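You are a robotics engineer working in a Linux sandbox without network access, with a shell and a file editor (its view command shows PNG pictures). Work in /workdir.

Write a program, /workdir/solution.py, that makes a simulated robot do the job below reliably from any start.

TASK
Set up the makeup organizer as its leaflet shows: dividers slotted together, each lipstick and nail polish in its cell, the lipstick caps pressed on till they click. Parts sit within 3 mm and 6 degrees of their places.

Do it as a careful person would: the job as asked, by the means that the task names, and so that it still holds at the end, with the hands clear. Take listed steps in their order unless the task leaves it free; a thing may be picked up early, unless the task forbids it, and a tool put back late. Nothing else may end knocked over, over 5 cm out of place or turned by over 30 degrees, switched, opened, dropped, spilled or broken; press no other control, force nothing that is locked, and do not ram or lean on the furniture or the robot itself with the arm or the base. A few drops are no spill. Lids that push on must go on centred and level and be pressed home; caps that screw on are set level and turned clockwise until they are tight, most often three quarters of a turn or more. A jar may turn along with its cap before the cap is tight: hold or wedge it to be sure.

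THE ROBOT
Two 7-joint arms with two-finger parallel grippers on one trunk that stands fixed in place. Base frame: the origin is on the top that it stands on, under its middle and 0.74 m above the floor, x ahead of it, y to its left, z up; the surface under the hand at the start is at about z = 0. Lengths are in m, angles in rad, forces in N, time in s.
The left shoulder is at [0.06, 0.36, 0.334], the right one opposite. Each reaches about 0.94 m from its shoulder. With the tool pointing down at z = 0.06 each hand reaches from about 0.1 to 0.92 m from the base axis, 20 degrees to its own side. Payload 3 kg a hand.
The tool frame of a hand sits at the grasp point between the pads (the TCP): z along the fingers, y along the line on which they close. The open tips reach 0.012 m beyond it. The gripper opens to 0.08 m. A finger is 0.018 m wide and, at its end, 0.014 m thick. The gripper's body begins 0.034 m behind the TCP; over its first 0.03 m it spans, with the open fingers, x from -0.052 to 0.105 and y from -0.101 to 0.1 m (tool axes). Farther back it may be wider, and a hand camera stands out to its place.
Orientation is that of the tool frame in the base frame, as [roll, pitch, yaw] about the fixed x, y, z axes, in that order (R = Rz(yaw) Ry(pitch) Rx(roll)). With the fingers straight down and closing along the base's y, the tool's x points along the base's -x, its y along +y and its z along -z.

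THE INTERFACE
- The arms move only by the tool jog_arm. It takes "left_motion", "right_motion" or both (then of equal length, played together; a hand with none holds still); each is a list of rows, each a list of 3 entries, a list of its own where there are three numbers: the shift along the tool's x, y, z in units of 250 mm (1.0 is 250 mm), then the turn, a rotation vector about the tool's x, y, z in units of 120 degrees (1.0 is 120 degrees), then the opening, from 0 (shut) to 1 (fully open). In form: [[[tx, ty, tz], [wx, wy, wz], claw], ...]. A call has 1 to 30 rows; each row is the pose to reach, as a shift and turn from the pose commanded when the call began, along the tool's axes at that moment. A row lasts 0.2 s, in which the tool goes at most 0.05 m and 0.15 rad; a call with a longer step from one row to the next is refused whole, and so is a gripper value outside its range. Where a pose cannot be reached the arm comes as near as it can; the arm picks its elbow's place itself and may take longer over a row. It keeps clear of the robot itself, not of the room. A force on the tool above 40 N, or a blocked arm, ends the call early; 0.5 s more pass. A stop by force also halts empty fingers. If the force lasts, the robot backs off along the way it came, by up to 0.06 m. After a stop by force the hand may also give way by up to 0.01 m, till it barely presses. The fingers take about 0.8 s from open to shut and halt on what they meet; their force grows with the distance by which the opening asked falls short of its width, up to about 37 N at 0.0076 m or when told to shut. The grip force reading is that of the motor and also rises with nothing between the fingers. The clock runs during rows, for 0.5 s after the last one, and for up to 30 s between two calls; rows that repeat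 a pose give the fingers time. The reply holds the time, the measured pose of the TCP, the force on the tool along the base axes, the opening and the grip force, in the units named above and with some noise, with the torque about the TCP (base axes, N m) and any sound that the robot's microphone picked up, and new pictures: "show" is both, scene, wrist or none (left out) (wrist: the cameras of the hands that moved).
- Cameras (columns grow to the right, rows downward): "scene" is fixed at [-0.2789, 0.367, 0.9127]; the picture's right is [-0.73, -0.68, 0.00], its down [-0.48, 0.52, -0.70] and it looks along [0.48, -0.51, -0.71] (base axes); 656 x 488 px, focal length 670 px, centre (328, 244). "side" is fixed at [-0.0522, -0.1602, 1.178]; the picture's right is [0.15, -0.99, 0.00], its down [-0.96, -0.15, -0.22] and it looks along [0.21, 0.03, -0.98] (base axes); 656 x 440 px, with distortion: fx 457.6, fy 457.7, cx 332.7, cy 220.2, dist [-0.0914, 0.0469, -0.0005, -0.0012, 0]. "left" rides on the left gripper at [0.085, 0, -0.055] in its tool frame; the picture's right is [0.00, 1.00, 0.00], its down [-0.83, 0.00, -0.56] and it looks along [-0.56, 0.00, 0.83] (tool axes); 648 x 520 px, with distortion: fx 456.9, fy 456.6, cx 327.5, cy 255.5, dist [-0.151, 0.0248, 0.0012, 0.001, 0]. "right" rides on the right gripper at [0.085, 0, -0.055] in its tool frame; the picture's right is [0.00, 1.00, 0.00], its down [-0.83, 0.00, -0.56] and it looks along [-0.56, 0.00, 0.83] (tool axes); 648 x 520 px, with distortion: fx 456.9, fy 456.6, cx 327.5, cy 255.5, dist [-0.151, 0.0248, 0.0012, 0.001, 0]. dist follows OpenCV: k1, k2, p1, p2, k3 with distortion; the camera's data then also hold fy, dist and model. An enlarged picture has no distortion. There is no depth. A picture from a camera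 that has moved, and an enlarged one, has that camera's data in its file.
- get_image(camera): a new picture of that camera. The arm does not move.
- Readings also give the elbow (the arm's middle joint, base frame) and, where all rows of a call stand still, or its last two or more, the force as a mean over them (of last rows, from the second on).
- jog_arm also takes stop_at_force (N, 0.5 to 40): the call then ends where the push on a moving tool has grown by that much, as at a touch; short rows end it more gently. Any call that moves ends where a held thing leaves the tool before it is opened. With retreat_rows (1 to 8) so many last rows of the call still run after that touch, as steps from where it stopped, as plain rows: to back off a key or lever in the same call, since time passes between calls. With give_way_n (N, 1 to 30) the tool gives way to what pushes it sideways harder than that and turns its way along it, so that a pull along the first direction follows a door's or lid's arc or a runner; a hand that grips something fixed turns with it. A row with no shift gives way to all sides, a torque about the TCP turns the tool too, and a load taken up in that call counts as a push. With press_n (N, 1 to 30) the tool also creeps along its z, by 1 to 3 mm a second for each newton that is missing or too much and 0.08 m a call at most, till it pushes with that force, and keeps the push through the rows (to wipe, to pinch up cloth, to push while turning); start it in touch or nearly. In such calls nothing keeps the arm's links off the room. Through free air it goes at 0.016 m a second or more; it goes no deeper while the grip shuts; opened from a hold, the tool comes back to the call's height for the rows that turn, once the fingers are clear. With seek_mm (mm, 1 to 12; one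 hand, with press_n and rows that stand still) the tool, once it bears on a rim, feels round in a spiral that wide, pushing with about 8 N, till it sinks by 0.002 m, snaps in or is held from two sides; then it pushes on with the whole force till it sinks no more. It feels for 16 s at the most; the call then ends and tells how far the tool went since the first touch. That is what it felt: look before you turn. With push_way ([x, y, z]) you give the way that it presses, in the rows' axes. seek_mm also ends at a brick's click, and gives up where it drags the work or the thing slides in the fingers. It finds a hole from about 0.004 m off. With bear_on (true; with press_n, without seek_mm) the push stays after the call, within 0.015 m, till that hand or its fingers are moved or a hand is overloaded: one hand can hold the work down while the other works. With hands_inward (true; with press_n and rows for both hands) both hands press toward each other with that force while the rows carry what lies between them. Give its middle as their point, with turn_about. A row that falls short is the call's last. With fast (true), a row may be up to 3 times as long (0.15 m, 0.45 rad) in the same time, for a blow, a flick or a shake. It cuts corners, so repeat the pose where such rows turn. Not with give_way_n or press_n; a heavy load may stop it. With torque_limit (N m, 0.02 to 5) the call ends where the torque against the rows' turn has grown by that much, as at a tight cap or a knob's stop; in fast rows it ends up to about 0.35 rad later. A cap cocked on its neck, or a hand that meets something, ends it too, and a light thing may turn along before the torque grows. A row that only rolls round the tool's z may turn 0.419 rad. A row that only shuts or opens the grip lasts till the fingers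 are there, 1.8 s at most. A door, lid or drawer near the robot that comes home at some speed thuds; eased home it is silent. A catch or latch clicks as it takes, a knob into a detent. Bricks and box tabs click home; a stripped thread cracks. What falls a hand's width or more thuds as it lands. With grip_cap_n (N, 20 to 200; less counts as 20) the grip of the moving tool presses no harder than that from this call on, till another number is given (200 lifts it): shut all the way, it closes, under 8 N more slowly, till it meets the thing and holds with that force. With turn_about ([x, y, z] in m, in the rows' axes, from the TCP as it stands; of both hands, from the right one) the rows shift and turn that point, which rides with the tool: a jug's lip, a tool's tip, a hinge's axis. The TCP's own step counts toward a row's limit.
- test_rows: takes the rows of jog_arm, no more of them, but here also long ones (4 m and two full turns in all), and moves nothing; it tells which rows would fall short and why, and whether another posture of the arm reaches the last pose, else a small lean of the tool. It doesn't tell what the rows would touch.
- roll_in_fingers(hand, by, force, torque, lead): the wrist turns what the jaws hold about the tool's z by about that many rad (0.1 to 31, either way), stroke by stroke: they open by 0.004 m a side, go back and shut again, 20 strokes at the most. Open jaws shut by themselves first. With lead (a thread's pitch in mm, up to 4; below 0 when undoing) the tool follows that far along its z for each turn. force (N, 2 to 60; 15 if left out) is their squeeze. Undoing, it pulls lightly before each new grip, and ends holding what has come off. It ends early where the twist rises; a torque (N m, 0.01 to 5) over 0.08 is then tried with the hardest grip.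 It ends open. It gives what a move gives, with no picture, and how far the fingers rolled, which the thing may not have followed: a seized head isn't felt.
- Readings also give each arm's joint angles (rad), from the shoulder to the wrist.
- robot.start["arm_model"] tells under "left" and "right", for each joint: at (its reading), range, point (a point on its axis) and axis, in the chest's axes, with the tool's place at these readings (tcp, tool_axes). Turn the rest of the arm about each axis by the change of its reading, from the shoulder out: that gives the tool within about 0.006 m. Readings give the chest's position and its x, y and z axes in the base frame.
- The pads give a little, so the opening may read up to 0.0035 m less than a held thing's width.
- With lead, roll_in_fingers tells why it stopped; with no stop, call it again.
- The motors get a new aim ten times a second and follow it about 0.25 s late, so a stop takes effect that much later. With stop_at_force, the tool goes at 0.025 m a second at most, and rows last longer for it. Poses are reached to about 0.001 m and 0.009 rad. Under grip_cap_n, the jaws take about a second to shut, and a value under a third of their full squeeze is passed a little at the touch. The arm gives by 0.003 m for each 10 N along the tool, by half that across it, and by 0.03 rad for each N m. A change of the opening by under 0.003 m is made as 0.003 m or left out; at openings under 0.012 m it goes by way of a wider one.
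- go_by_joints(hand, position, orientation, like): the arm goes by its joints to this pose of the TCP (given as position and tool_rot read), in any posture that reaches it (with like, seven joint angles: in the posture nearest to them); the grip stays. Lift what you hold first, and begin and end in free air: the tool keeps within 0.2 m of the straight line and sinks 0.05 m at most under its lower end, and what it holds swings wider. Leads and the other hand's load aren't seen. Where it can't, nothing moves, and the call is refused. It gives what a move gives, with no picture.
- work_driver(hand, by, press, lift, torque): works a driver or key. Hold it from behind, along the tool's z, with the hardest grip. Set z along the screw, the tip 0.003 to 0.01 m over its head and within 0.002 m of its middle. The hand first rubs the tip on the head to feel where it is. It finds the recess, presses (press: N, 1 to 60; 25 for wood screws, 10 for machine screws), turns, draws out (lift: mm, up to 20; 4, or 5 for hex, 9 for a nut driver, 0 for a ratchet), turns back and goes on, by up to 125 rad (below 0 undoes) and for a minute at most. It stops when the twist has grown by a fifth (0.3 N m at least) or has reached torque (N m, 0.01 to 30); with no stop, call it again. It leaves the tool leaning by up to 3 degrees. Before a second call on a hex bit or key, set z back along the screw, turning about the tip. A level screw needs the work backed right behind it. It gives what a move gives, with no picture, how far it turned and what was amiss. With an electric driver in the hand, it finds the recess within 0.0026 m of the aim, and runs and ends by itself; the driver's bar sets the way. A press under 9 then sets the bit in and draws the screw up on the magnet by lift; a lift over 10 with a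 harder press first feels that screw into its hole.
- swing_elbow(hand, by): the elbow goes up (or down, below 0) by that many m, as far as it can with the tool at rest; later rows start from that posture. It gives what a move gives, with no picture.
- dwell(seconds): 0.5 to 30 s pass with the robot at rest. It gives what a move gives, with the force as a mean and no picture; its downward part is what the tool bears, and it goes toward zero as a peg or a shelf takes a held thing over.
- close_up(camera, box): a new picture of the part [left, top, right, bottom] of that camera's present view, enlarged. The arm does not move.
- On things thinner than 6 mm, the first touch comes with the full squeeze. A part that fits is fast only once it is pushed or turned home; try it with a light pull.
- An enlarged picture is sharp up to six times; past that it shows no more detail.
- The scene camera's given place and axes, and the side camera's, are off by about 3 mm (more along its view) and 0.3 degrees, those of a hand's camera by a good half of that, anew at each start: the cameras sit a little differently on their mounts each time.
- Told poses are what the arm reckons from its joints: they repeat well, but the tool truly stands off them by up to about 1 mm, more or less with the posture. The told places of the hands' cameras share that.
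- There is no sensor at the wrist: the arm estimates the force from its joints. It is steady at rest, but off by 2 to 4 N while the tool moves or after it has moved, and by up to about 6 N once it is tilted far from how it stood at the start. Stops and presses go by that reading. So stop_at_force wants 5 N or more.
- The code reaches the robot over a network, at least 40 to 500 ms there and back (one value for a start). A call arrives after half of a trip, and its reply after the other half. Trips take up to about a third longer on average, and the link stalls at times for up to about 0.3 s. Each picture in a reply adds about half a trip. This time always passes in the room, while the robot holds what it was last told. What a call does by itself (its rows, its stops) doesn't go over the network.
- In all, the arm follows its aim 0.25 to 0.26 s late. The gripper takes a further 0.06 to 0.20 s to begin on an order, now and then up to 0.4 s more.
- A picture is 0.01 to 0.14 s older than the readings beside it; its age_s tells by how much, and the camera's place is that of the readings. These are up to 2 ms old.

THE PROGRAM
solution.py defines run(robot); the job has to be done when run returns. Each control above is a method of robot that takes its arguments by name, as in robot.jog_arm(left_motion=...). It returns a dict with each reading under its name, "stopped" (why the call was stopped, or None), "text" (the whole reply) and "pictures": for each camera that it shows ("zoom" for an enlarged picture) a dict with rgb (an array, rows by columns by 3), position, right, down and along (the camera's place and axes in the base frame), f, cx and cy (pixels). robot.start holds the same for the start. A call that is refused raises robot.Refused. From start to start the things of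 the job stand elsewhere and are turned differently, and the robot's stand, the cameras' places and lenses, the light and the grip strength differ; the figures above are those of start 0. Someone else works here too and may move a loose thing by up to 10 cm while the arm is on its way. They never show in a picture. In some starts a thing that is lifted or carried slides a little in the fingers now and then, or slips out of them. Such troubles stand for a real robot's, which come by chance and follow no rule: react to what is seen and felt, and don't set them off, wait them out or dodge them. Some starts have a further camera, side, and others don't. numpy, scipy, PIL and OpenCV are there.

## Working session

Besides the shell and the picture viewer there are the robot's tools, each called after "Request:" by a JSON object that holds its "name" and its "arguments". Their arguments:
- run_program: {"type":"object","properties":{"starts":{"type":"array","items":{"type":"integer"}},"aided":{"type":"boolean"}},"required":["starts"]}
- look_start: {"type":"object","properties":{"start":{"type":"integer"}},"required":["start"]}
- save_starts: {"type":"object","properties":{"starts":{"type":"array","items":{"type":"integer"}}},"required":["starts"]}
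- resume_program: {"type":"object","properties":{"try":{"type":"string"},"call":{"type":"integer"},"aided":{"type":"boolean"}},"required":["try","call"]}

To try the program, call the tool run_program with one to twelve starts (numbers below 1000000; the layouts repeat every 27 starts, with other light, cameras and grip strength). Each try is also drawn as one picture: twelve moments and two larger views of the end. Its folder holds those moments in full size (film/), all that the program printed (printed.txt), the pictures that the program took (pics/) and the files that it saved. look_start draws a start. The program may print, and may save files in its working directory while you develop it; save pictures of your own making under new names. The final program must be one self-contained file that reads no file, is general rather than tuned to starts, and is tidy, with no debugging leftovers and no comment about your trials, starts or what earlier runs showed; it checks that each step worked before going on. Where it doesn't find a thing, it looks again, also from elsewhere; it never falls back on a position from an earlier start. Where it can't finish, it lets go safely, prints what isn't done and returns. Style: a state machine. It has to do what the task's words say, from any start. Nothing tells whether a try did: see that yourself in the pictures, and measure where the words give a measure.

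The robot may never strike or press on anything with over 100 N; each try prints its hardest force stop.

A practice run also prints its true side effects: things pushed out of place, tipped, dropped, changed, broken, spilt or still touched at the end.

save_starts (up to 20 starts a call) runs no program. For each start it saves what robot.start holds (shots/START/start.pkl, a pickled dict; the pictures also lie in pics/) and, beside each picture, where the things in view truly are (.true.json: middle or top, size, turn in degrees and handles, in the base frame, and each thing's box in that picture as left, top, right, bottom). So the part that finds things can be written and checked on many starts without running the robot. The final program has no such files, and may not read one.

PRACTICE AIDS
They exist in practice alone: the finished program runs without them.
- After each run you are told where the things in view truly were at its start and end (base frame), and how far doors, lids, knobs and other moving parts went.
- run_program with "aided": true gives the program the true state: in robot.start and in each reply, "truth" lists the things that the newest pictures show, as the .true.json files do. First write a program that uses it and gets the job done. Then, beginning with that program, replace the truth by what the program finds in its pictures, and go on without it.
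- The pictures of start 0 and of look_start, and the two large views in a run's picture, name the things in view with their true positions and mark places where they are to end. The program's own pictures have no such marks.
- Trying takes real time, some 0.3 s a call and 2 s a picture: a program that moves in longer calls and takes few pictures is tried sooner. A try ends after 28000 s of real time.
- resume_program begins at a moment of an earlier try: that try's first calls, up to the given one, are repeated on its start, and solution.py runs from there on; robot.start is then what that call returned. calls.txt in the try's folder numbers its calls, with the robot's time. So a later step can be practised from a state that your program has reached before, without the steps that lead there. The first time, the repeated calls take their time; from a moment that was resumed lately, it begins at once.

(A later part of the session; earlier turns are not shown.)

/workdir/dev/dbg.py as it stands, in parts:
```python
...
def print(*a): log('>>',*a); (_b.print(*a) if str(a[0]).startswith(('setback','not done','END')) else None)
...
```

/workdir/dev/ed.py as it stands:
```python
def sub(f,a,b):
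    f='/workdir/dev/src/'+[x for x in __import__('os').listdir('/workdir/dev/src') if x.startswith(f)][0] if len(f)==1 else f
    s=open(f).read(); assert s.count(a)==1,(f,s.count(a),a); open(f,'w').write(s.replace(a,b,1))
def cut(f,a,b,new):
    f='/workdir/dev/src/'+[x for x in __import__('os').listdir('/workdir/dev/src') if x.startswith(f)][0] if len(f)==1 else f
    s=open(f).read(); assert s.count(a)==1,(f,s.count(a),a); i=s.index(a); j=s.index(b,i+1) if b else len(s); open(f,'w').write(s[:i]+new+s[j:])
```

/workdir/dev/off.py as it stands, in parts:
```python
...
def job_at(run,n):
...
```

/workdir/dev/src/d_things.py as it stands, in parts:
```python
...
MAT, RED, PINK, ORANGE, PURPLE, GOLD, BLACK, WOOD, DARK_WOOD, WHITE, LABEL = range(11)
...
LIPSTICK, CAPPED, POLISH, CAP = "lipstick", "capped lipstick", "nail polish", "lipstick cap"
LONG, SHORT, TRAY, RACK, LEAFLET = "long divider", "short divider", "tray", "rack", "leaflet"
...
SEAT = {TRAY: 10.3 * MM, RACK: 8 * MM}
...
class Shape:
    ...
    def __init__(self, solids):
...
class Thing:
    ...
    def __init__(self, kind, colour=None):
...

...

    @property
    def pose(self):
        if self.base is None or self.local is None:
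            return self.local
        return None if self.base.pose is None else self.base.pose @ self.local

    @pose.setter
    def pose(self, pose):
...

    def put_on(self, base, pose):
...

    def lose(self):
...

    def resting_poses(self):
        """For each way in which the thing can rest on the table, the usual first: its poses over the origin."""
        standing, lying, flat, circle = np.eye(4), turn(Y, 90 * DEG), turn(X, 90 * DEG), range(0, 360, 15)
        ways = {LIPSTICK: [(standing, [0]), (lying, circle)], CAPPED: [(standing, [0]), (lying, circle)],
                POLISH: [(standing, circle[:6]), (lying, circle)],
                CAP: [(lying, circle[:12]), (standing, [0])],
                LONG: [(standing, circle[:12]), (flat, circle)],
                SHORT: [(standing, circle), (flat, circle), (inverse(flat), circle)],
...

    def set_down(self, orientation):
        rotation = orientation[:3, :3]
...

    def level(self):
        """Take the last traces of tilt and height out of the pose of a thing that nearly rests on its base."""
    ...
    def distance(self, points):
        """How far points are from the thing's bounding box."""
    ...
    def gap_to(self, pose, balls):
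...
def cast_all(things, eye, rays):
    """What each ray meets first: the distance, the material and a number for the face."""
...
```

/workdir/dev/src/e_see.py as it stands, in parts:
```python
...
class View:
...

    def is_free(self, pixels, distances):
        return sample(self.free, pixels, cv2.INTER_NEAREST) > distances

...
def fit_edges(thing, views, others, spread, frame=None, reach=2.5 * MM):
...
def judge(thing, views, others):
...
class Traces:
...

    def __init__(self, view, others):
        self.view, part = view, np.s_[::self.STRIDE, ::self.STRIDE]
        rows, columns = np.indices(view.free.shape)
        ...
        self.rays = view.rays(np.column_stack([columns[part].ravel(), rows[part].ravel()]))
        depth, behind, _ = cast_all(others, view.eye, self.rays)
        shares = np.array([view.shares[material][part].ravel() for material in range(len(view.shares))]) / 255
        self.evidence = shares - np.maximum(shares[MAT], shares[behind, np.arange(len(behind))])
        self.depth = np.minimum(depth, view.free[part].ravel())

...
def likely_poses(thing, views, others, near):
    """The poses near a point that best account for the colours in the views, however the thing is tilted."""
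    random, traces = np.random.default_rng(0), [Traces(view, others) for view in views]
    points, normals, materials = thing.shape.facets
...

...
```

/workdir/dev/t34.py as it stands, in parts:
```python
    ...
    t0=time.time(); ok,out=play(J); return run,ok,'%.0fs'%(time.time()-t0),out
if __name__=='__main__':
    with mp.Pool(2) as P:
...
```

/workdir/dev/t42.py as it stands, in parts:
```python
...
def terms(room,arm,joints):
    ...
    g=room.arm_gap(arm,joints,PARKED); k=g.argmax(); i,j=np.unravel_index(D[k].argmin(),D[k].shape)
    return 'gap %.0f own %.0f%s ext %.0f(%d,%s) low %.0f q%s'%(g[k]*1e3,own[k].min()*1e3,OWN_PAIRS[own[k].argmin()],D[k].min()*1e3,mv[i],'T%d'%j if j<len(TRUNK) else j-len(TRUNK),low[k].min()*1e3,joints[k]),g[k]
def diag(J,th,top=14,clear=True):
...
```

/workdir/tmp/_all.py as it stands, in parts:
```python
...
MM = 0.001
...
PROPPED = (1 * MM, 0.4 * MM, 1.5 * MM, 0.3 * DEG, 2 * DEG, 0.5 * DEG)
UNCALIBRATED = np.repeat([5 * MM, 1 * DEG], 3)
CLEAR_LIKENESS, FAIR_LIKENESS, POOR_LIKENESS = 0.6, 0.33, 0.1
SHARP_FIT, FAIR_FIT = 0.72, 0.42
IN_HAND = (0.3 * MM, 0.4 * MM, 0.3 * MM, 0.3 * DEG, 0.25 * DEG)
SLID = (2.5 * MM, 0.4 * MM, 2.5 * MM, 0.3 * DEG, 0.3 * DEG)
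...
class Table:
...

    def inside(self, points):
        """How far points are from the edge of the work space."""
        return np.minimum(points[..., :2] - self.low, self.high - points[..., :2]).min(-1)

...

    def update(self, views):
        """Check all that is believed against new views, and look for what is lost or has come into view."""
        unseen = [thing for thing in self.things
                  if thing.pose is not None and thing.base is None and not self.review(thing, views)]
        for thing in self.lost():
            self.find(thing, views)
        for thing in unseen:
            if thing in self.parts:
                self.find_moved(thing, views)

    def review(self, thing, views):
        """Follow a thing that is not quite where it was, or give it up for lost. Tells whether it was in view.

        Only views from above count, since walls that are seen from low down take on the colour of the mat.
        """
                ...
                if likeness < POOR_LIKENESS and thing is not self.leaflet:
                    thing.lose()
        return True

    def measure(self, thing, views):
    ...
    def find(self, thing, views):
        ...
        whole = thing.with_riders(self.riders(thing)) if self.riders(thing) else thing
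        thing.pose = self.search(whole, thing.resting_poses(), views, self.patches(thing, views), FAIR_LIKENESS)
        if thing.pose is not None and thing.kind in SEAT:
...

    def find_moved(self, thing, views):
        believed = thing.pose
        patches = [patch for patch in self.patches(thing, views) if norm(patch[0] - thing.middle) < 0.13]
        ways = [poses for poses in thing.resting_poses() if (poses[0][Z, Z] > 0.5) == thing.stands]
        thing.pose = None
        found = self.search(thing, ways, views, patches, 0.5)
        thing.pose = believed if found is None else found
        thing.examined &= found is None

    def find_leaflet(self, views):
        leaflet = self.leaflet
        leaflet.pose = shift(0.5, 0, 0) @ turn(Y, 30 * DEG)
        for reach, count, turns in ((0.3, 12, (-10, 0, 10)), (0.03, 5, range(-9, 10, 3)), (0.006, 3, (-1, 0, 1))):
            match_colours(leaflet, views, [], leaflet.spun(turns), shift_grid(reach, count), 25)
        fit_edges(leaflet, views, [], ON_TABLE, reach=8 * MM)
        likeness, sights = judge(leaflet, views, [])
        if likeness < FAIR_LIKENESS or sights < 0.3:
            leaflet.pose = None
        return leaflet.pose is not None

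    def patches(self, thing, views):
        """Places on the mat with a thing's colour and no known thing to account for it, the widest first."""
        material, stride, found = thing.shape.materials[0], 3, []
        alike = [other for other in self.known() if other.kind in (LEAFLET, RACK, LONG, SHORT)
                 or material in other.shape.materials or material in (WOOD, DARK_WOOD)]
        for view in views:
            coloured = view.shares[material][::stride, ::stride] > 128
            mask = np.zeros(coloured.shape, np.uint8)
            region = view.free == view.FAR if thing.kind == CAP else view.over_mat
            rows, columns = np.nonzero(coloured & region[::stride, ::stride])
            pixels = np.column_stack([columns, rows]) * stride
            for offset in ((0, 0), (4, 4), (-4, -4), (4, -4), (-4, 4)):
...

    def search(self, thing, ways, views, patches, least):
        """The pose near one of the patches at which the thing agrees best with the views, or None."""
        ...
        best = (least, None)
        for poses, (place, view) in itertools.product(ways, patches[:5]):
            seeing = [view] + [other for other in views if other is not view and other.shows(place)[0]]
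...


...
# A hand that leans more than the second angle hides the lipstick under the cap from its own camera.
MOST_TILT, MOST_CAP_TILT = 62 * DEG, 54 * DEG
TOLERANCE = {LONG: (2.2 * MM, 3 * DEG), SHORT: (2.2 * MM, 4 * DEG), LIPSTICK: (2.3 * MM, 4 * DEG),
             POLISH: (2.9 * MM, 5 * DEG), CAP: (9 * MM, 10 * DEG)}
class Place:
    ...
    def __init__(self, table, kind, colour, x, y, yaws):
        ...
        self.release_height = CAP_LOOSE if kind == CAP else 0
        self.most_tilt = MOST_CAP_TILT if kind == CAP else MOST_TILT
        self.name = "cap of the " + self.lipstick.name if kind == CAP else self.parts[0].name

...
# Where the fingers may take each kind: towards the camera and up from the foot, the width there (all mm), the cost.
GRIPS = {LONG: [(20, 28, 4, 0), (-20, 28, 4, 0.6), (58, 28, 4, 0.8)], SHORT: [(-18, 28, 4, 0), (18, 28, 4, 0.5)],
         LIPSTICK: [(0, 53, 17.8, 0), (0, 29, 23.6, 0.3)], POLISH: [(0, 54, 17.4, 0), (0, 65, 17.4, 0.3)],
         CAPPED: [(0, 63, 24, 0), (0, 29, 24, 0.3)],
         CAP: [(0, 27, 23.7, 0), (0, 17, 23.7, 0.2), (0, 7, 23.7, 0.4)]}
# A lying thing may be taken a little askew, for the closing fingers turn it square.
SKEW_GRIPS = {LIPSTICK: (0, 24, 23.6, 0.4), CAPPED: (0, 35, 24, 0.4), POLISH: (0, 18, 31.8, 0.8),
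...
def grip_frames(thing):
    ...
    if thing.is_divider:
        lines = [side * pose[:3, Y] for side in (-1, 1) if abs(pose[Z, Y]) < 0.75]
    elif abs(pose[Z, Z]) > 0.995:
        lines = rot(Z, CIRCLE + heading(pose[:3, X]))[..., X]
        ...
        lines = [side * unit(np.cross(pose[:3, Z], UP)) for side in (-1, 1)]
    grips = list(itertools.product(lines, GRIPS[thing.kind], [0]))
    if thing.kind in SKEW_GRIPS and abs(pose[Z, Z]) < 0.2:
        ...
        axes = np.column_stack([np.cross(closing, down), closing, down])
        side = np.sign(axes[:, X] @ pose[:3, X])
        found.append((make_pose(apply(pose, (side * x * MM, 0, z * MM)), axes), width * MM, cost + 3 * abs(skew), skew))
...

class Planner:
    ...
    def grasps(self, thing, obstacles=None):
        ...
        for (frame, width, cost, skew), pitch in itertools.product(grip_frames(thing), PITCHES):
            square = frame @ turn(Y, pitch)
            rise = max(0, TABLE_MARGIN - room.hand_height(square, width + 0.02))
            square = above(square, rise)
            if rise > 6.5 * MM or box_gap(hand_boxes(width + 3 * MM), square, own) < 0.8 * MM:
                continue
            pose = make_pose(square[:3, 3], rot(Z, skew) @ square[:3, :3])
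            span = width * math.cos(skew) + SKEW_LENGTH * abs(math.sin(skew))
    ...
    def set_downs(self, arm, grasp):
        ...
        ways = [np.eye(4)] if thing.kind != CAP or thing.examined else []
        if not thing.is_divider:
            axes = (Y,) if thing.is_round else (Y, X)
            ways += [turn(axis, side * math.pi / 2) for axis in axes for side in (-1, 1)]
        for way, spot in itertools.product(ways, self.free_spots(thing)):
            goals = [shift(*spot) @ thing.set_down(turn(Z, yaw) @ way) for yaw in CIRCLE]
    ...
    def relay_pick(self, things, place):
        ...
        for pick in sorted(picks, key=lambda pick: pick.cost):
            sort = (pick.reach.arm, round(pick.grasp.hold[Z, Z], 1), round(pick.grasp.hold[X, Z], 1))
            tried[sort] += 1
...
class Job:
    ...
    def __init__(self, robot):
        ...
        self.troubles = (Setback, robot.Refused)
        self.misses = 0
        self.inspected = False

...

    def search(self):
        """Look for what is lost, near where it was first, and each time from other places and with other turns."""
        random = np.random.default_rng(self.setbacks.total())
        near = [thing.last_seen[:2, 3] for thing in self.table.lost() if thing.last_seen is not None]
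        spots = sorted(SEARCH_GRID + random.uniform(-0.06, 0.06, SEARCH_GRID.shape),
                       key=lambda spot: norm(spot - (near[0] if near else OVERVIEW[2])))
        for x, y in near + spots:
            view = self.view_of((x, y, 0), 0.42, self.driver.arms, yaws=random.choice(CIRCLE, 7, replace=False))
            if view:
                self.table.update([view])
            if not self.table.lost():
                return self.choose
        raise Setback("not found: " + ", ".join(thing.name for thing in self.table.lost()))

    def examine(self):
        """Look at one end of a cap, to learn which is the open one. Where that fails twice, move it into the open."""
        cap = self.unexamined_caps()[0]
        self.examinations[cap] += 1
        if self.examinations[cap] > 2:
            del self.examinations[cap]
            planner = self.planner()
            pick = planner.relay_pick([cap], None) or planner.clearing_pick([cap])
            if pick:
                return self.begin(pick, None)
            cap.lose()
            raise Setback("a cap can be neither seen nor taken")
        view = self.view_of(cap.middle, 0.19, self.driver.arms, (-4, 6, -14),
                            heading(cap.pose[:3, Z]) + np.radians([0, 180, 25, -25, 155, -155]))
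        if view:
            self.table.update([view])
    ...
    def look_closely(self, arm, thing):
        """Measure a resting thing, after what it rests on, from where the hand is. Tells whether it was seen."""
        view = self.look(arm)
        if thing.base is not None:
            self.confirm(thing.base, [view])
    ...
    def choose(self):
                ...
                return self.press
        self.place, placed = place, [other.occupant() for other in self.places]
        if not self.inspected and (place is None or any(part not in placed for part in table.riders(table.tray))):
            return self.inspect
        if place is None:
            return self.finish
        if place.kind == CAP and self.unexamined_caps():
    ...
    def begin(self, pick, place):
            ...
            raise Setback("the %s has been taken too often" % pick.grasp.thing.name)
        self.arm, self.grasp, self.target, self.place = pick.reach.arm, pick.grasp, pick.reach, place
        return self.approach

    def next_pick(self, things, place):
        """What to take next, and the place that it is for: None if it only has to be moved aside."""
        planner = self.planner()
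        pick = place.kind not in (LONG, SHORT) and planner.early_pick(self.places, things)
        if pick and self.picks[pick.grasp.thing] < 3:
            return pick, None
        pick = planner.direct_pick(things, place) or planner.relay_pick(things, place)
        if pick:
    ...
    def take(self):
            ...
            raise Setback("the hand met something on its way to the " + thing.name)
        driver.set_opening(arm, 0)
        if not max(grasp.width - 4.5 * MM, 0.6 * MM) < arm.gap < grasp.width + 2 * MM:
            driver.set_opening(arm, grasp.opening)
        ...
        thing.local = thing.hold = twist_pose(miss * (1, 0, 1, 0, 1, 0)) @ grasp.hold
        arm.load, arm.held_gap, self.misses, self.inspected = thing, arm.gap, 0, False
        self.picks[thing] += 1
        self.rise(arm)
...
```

View /workdir/tmp/m.png

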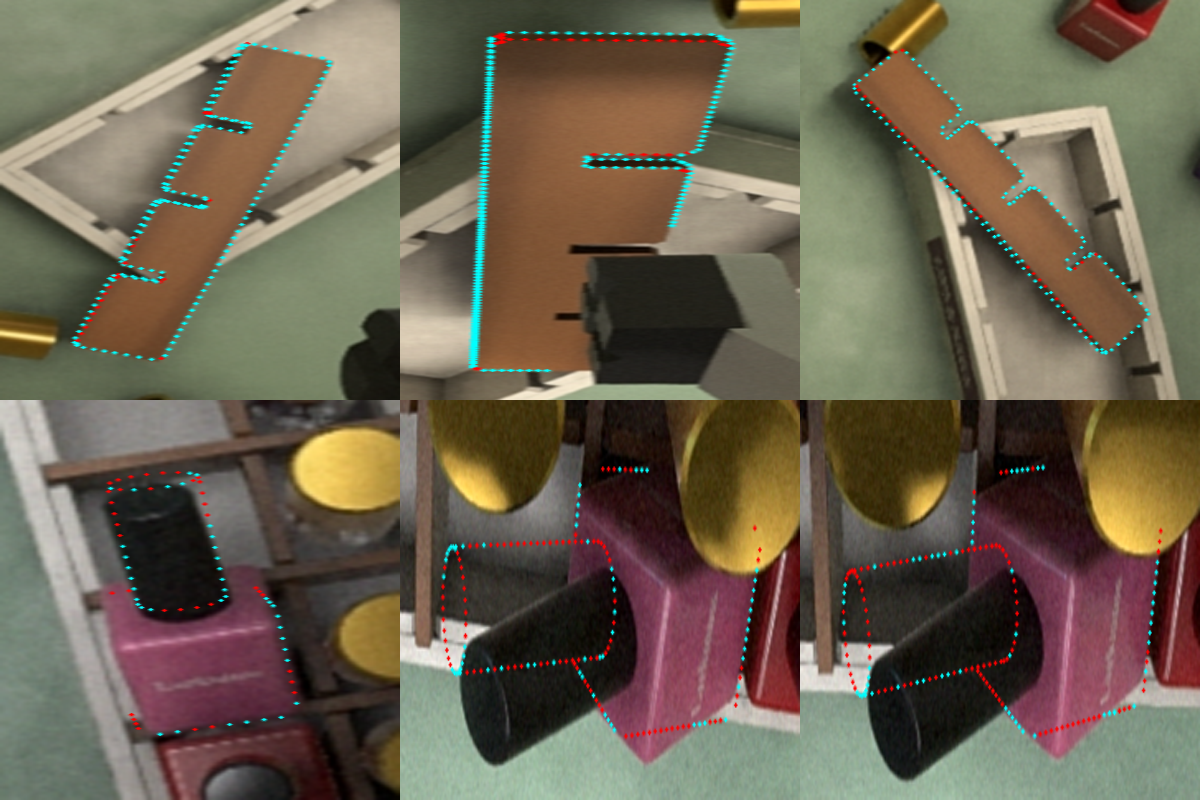

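```bash
cd /workdir/dev; cat > /tmp/e.py <<'EOF'
from ed import *
# ---- things
cut('d','    def resting_poses(self):','    def set_down(','''    def resting_poses(self):
        """The thing's poses over the origin in all its turns: resting as it last did, or else as it usually does."""
        pose = turn(Y, 90 * DEG * (self.kind == CAP)) if self.last_seen is None else self.last_seen
        period = {LIPSTICK: 15, CAPPED: 15, CAP: 15, POLISH: 90}.get(self.kind, 360) if abs(pose[Z, Z]) > 0.95 else 360
        return [self.set_down(turn(Z, yaw * DEG) @ pose) for yaw in range(0, period, 15)]

''')
sub('d','''    @property
    def stands(self):
''','''    @property
    def lies_flat(self):
        return self.is_divider and abs(self.pose[Z, Y]) > 0.7

    @property
    def stands(self):
''')
# ---- seeing
sub('e','''    def __init__(self, view, others):
        self.view, part = view''','''    def __init__(self, view, others, region):
        self.view, part = view''')
sub('e','''        depth, behind, _ = cast_all(others, view.eye, self.rays)
        shares =''','''        depth, behind, face = cast_all(others, view.eye, self.rays)
        printed = np.isin(face // 3, [index for index, other in enumerate(others) if other.kind == LEAFLET])
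        shares =''')
sub('e','''        self.evidence = shares - np.maximum(shares[MAT], shares[behind, np.arange(len(behind))])
''','''        bare = np.maximum(shares[MAT], shares[behind, np.arange(len(behind))])
        self.evidence = shares * (region[part].ravel() & ~printed) - bare
''')
sub('e','[Traces(view, others) for view in views]','[Traces(view, others, view.region_for(thing)) for view in views]')
sub('e','''    def is_free(self, pixels, distances):
''','''    def region_for(self, thing):
        """The pixels in which to look for a thing. Only a cap may roll off the mat."""
        return self.free == self.FAR if thing.kind == CAP else self.over_mat

    def is_free(self, pixels, distances):
''')
# ---- finding
sub('f','''UNCALIBRATED =''','''FALLEN = np.repeat([3 * MM, 5 * DEG], 3)
UNCALIBRATED =''')
cut('f','    def update(self, views):','    def review(','''    def update(self, views):
        """Check all that is believed against new views, and look for what has been moved or has come into view."""
        unseen = [thing for thing in self.known() if thing.base is None and not self.review(thing, views)]
        for thing in self.lost():
            if thing.last_seen is None or thing.kind in SEAT:
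                self.find(thing, views)
        for thing in unseen:
            if thing in self.parts:
                self.find_moved(thing, views)

''')
sub('f','''Tells whether it was in view.

        Only views''','''Tells whether it was seen.

        Only views''')
sub('f','''                    thing.lose()
        return True
''','''                    thing.lose()
        return thing.pose is not None
''')
sub('f','self.search(whole, thing.resting_poses(), views,','self.search(whole, thing.resting_poses(), views,')
cut('f','    def find_moved(self, thing, views):','    def find_leaflet(','''    def find_moved(self, thing, views):
        """Look for a part near where it is believed to be or was last seen."""
        believed = thing.pose
        thing.last_seen = thing.last_seen if believed is None else believed
        middle = apply(thing.last_seen, thing.shape.middle)
        patches = [patch for patch in self.patches(thing, views) if norm(patch[0] - middle) < 0.13]
        thing.pose = None
        found = self.search(thing, thing.resting_poses(), views, patches, 0.5)
        thing.pose = believed if found is None else found
        thing.examined &= found is None

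    def find_fallen(self, thing, views, near):
        """Look for a part near a point in views from several sides. It may lie in any way, also on other things."""
        others, middle = self.known(), shift(*thing.shape.middle)

        def fit(pose):
            thing.pose = pose
            support = fit_edges(thing, views, others, FALLEN, reach=3 * MM)
            likeness, sights = judge(thing, views, others)
            return (support + likeness / 2) * (sights > 0.5), thing.pose

        fits = [fit(pose) for pose in likely_poses(thing, views, others, near)[:12]]
        if fits and thing.is_divider:
            pose = max(fits, key=lambda option: option[0])[1]
            fits += [fit(pose @ middle @ turn(axis, math.pi) @ inverse(middle)) for axis in (X, Y, Z)]
        thing.pose = max([(LEAST_FALLEN_FIT, None)] + fits, key=lambda option: option[0])[1]
        thing.examined = False
        if thing.pose is not None:
            thing.level()

''')
sub('f','''SHARP_FIT, FAIR_FIT = 0.72, 0.42
''','''SHARP_FIT, FAIR_FIT, LEAST_FALLEN_FIT = 0.72, 0.42, 0.75
''')
sub('f','''or material in other.shape.materials or material in (WOOD, DARK_WOOD)]''','''or material in other.shape.materials or material == DARK_WOOD
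                 or (material == WOOD and other is not self.tray)]''')
sub('f','''            region = view.free == view.FAR if thing.kind == CAP else view.over_mat
            rows, columns = np.nonzero(coloured & region[::stride, ::stride])
''','''            rows, columns = np.nonzero(coloured & view.region_for(thing)[::stride, ::stride])
''')
sub('f','def search(self, thing, ways, views, patches, least):','def search(self, thing, poses, views, patches, least):')
sub('f','for poses, (place, view) in itertools.product(ways, patches[:5]):','for place, view in patches[:5]:')
sub('f','''    def inside(self, points):
''','''    def strays(self):
        """The parts that are seen to first: dividers that are neither in the rack nor in the tray, and all on the tray."""
        return [part for part in self.parts if part.base is None and (
            part.is_divider or self.tray.distance(part.skin * (1, 1, 0) + 0.01 * UP).min() == 0)]

    def inside(self, points):
''')
# ---- planning
sub('g','''MOST_TILT, MOST_CAP_TILT = 62 * DEG, 54 * DEG
''','''MOST_TILT, MOST_CAP_TILT, MOST_DIVIDER_TILT = 62 * DEG, 54 * DEG, 40 * DEG
''')
sub('g','MOST_CAP_TILT if kind == CAP else MOST_TILT','{CAP: MOST_CAP_TILT, LONG: MOST_DIVIDER_TILT, SHORT: MOST_DIVIDER_TILT}.get(kind, MOST_TILT)')
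sub('g','''GRIPS = {LONG: [(20, 28, 4, 0), (-20, 28, 4, 0.6), (58, 28, 4, 0.8)], SHORT: [(-18, 28, 4, 0), (18, 28, 4, 0.5)],
''','''GRIPS = {LONG: [(20, 28, 4, 0), (-20, 28, 4, 0.6), (58, 28, 4, 0.8), (-58, 28, 4, 1.2)],
         SHORT: [(-18, 28, 4, 0), (18, 28, 4, 0.5)],
''')
sub('g','''# A lying thing may be taken''','''# A divider that lies flat is taken across its width and stood on end, so that it can then be taken by its faces.
EDGE_GRIPS = {LONG: [(x, 14, 28, 0) for x in (-62, 62)] + [(x, 14, 28, 0.6) for x in (-20, 20)],
              SHORT: [(x, 14, 28, 0) for x in (-22, 22)]}
# A lying thing may be taken''')
sub('g','''        lines = [side * pose[:3, Y] for side in (-1, 1) if abs(pose[Z, Y]) < 0.75]
''','''        lines = [side * pose[:3, Z if thing.lies_flat else Y] for side in (-1, 1)]
''')
sub('g','itertools.product(lines, GRIPS[thing.kind], [0])','itertools.product(lines, (EDGE_GRIPS if thing.lies_flat else GRIPS)[thing.kind], [0])')
sub('g','side = np.sign(axes[:, X] @ pose[:3, X])','side = math.copysign(1, axes[:, X] @ pose[:3, X])')
sub('g','''            square = frame @ turn(Y, pitch)
''','''            square = frame @ turn(Y, pitch)
            if thing.lies_flat:
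                if square[:3, Z] @ unit(thing.middle - square[:3, 3]) < 0.5:
                    continue
                square = above(square, FINGER_TIP * math.cos(pitch) + FINGER_HALF_WIDTH * abs(math.sin(pitch)) + MM / 2)
''')
sub('g','''        if not thing.is_divider:
            axes = (Y,) if thing.is_round else (Y, X)
            ways += [turn(axis, side * math.pi / 2) for axis in axes for side in (-1, 1)]
''','''        ways += [turn(axis, side * math.pi / 2) for axis in ((Y, X) if thing.kind == POLISH else (Y,)) for side in (-1, 1)]
''')
sub('g','round(pick.grasp.hold[Z, Z], 1), round(pick.grasp.hold[X, Z], 1))','*pick.grasp.hold[(Z, X, Z), (Z, Z, X)].round(1))')
# ---- job
cut('h','    def search(self):','    def examine(','''    def search(self):
        """Look for what is lost, near where it was first, and each time from other places and with other turns."""
        table, random = self.table, np.random.default_rng(self.setbacks.total())
        near = [thing.last_seen[:2, 3] for thing in table.lost() if thing.last_seen is not None]
        spots = sorted(SEARCH_GRID + random.uniform(-0.06, 0.06, SEARCH_GRID.shape),
                       key=lambda spot: norm(spot - (near[0] if near else OVERVIEW[2])))
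        for count, (x, y) in enumerate(near + spots):
            view = self.view_of((x, y, 0), 0.42, self.driver.arms, yaws=random.choice(CIRCLE, 7, replace=False))
            if view:
                table.update([view])
            for part in table.lost() if view and table.tray.pose is not None else ():
                clues = [patch[0] for patch in table.patches(part, [view])[:2]] + [(x, y, 0.02)] * (count < len(near))
                for clue in clues:
                    if part in table.parts and part.pose is None:
                        self.look_around(part, clue, random.choice(CIRCLE))
            if not table.lost():
                return self.choose
        raise Setback("not found: " + ", ".join(thing.name for thing in table.lost()))

    def look_around(self, part, point, yaw):
        """Look at a point from three sides for a part that may have fallen there."""
        views = [self.view_of(point, 0.27, self.driver.arms, (8, 18), yaw + np.radians(side + np.array([0, 20, -20, 40])))
                 for side in (0, 120, 240)]
        views = [view for view in views if view]
        self.table.update(views)
        if len(views) > 1 and part.pose is None:
            self.table.find_fallen(part, views, point)

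''')
sub('h','''        self.place, placed = place, [other.occupant() for other in self.places]
''','''        self.place, placed = place, [other.occupant() for other in self.places]
        for stray in table.strays():
            is_due = place and stray in place.parts and stray.kind != CAP
            return self.begin(*self.next_pick([stray], place if is_due else None))
''')
sub('h','''        self.arm, self.grasp, self.target, self.place = pick.reach.arm, pick.grasp, pick.reach, place
        return self.approach
''','''        self.arm, self.grasp, self.target, self.place = pick.reach.arm, pick.grasp, pick.reach, place
        self.approaches += 1
        if self.approaches % 4 == 0 and self.grasp.thing.base is None:
            self.grasp.thing.lose()
            return self.search
        return self.approach
''')
sub('h','        self.misses = 0\n','        self.misses = self.approaches = 0\n')
sub('h','''        arm.load, arm.held_gap, self.misses, self.inspected = thing, arm.gap, 0, False
''','''        arm.load, arm.held_gap, self.inspected = thing, arm.gap, False
        self.misses = self.approaches = 0
''')
sub('h','''        pick = place.kind not in (LONG, SHORT) and planner.early_pick(self.places, things)
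''','''        pick = place and place.kind not in (LONG, SHORT) and planner.early_pick(self.places, things)
''')
sub('h','pick = planner.direct_pick(things, place) or planner.relay_pick(things, place)','pick = (place and planner.direct_pick(things, place)) or planner.relay_pick(things, place)')
sub('h','''        driver.set_opening(arm, 0)
        if not max(''','''        if thing.lies_flat:
            self.sink(grasp.pose, -4.5 * MM, 5)
        driver.set_opening(arm, 0)
        if not max(''')
EOF
python3 - <<'EOF'
import sys; sys.path.insert(0,'/workdir/dev'); exec(open('/tmp/e.py').read())
EOF
cat resume.py; ls exp*.py; cat build.sh
```

```text
# resume.py RUN N [state] [extra.py]: build a dev solution that goes on from call N of that run
import sys,glob,pickle,base64,os
run,n=sys.argv[1],int(sys.argv[2]); R=pickle.load(open(glob.glob('/workdir/runs/%s/s%04d.pkl'%(run,n))[0],'rb')); R['n']=n
if len(sys.argv)>3 and sys.argv[3]!='-': R['state']=sys.argv[3]
open('/workdir/tmp/res.py','w').write('\nimport base64\nRESUME=pickle.loads(base64.b64decode(%r))\n'%base64.b64encode(pickle.dumps(R)))
os.system('./build.sh src/*.py dbg.py ../tmp/res.py '+' '.join(sys.argv[4:])); print(R['state'])
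exp1.py
exp2.py
exp3.py
exp4.py
exp5.py
exp6.py
exp7.py
exp8.py
exp9.py
expc.py
#!/bin/bash
# build.sh files...
cd /workdir/dev; cat "$@" > ../solution.py; python3 -m py_compile ../solution.py
```

```bash
cd /workdir/dev; cat > t50.py <<'EOF'
# flat divider: teleport plan
from t34 import *
def one(a):
    run,k,seed=a; J=job_at(run,first_state(run)); T=J.table; r=np.random.default_rng(seed)
    d=T.parts[k]
    if k: T.parts[0].put_on(T.tray,J.places[0].poses()[0])
    d.base=d.local=None
    for _ in range(99):
        d.pose=shift(*T.tray.middle[:2]+r.normal(0,0.08,2))@d.set_down(turn(Z,r.uniform(0,6.3))@turn(X,r.choice([-1,1])*math.pi/2))
        if d.gap_to(d.pose,J.room.obstacles(d))>0.003 and T.tray.distance(d.skin).min()>0: break
    else: return
    at=d.middle; gap=d.gap_to(d.pose,J.room.obstacles(d)); out=[]; place=J.places[min(k,1)]
    for step in range(6):
        t0=time.time()
        try: pick,pl=J.next_pick([d],place)
        except Setback as e: out.append(str(e)); break
        th=pick.grasp.thing; arm=pick.reach.arm; P=J.planner(); put=pl and P.put_in(arm,pick.grasp,pl)
        g=inverse(pick.grasp.hold); s='%s %s x%.0f t%.0f c%.1f'%(th.name[:5],arm.name[0],g[0,3]*1e3,tilt(pick.grasp.pose)/DEG,pick.cost)
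        if put: out.append(s+' IN t%.0f'%(tilt(put.pose)/DEG)); break
        use,put=P.put_aside(arm,pick.grasp,pl)
        if put is None: out.append('no put'); break
        th.put_on(None,put.pose@pick.grasp.hold); out.append(s+' -> t%.0f u%.1f up%s %.0fs'%(tilt(put.pose)/DEG,use,th.pose[2,:3].round().astype(int),time.time()-t0))
    return run[-7:],at[:2],'gap %.0f'%(gap*1e3),out
if __name__=='__main__':
    runs=sorted(os.path.basename(d) for d in glob.glob('/workdir/runs/027*'))
    with mp.Pool(2) as P:
        for r in P.imap(one,[(run,i%2,i) for i,run in enumerate(runs)]): print(*r,flush=True)
EOF
export OMP_NUM_THREADS=1; time ./py t50.py
```

```text
start54 [ 0.123 -0.27 ] gap 7 ['no way to take the long divider']
start55 [0.202 0.03 ] gap 6 ['no way to take the short divider']
start57 [0.35  0.077] gap 19 ['long  r x-20 t38 c2.5 -> t52 u2.0 up[-1  0  0] 1s', 'long  r x-20 t60 c2.6 IN t30']
start59 [ 0.237 -0.158] gap 11 ['no way to take the short divider']
start62 [0.151 0.03 ] gap 40 ['no way to take the long divider']
start64 [0.429 0.011] gap 8 ['no way to take the short divider']
start68 [0.154 0.037] gap 10 ['no way to take the long divider']
start69 [ 0.217 -0.217] gap 13 ['no way to take the short divider']
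start70 [ 0.068 -0.171] gap 18 ['no way to take the long divider']
start72 [0.216 0.228] gap 40 ['no way to take the short divider']
start73 [ 0.187 -0.086] gap 11 ['no way to take the long divider']
start75 [0.133 0.035] gap 19 ['no way to take the short divider']
real	0m1.845s
user	0m2.634s
sys	0m0.213s
```

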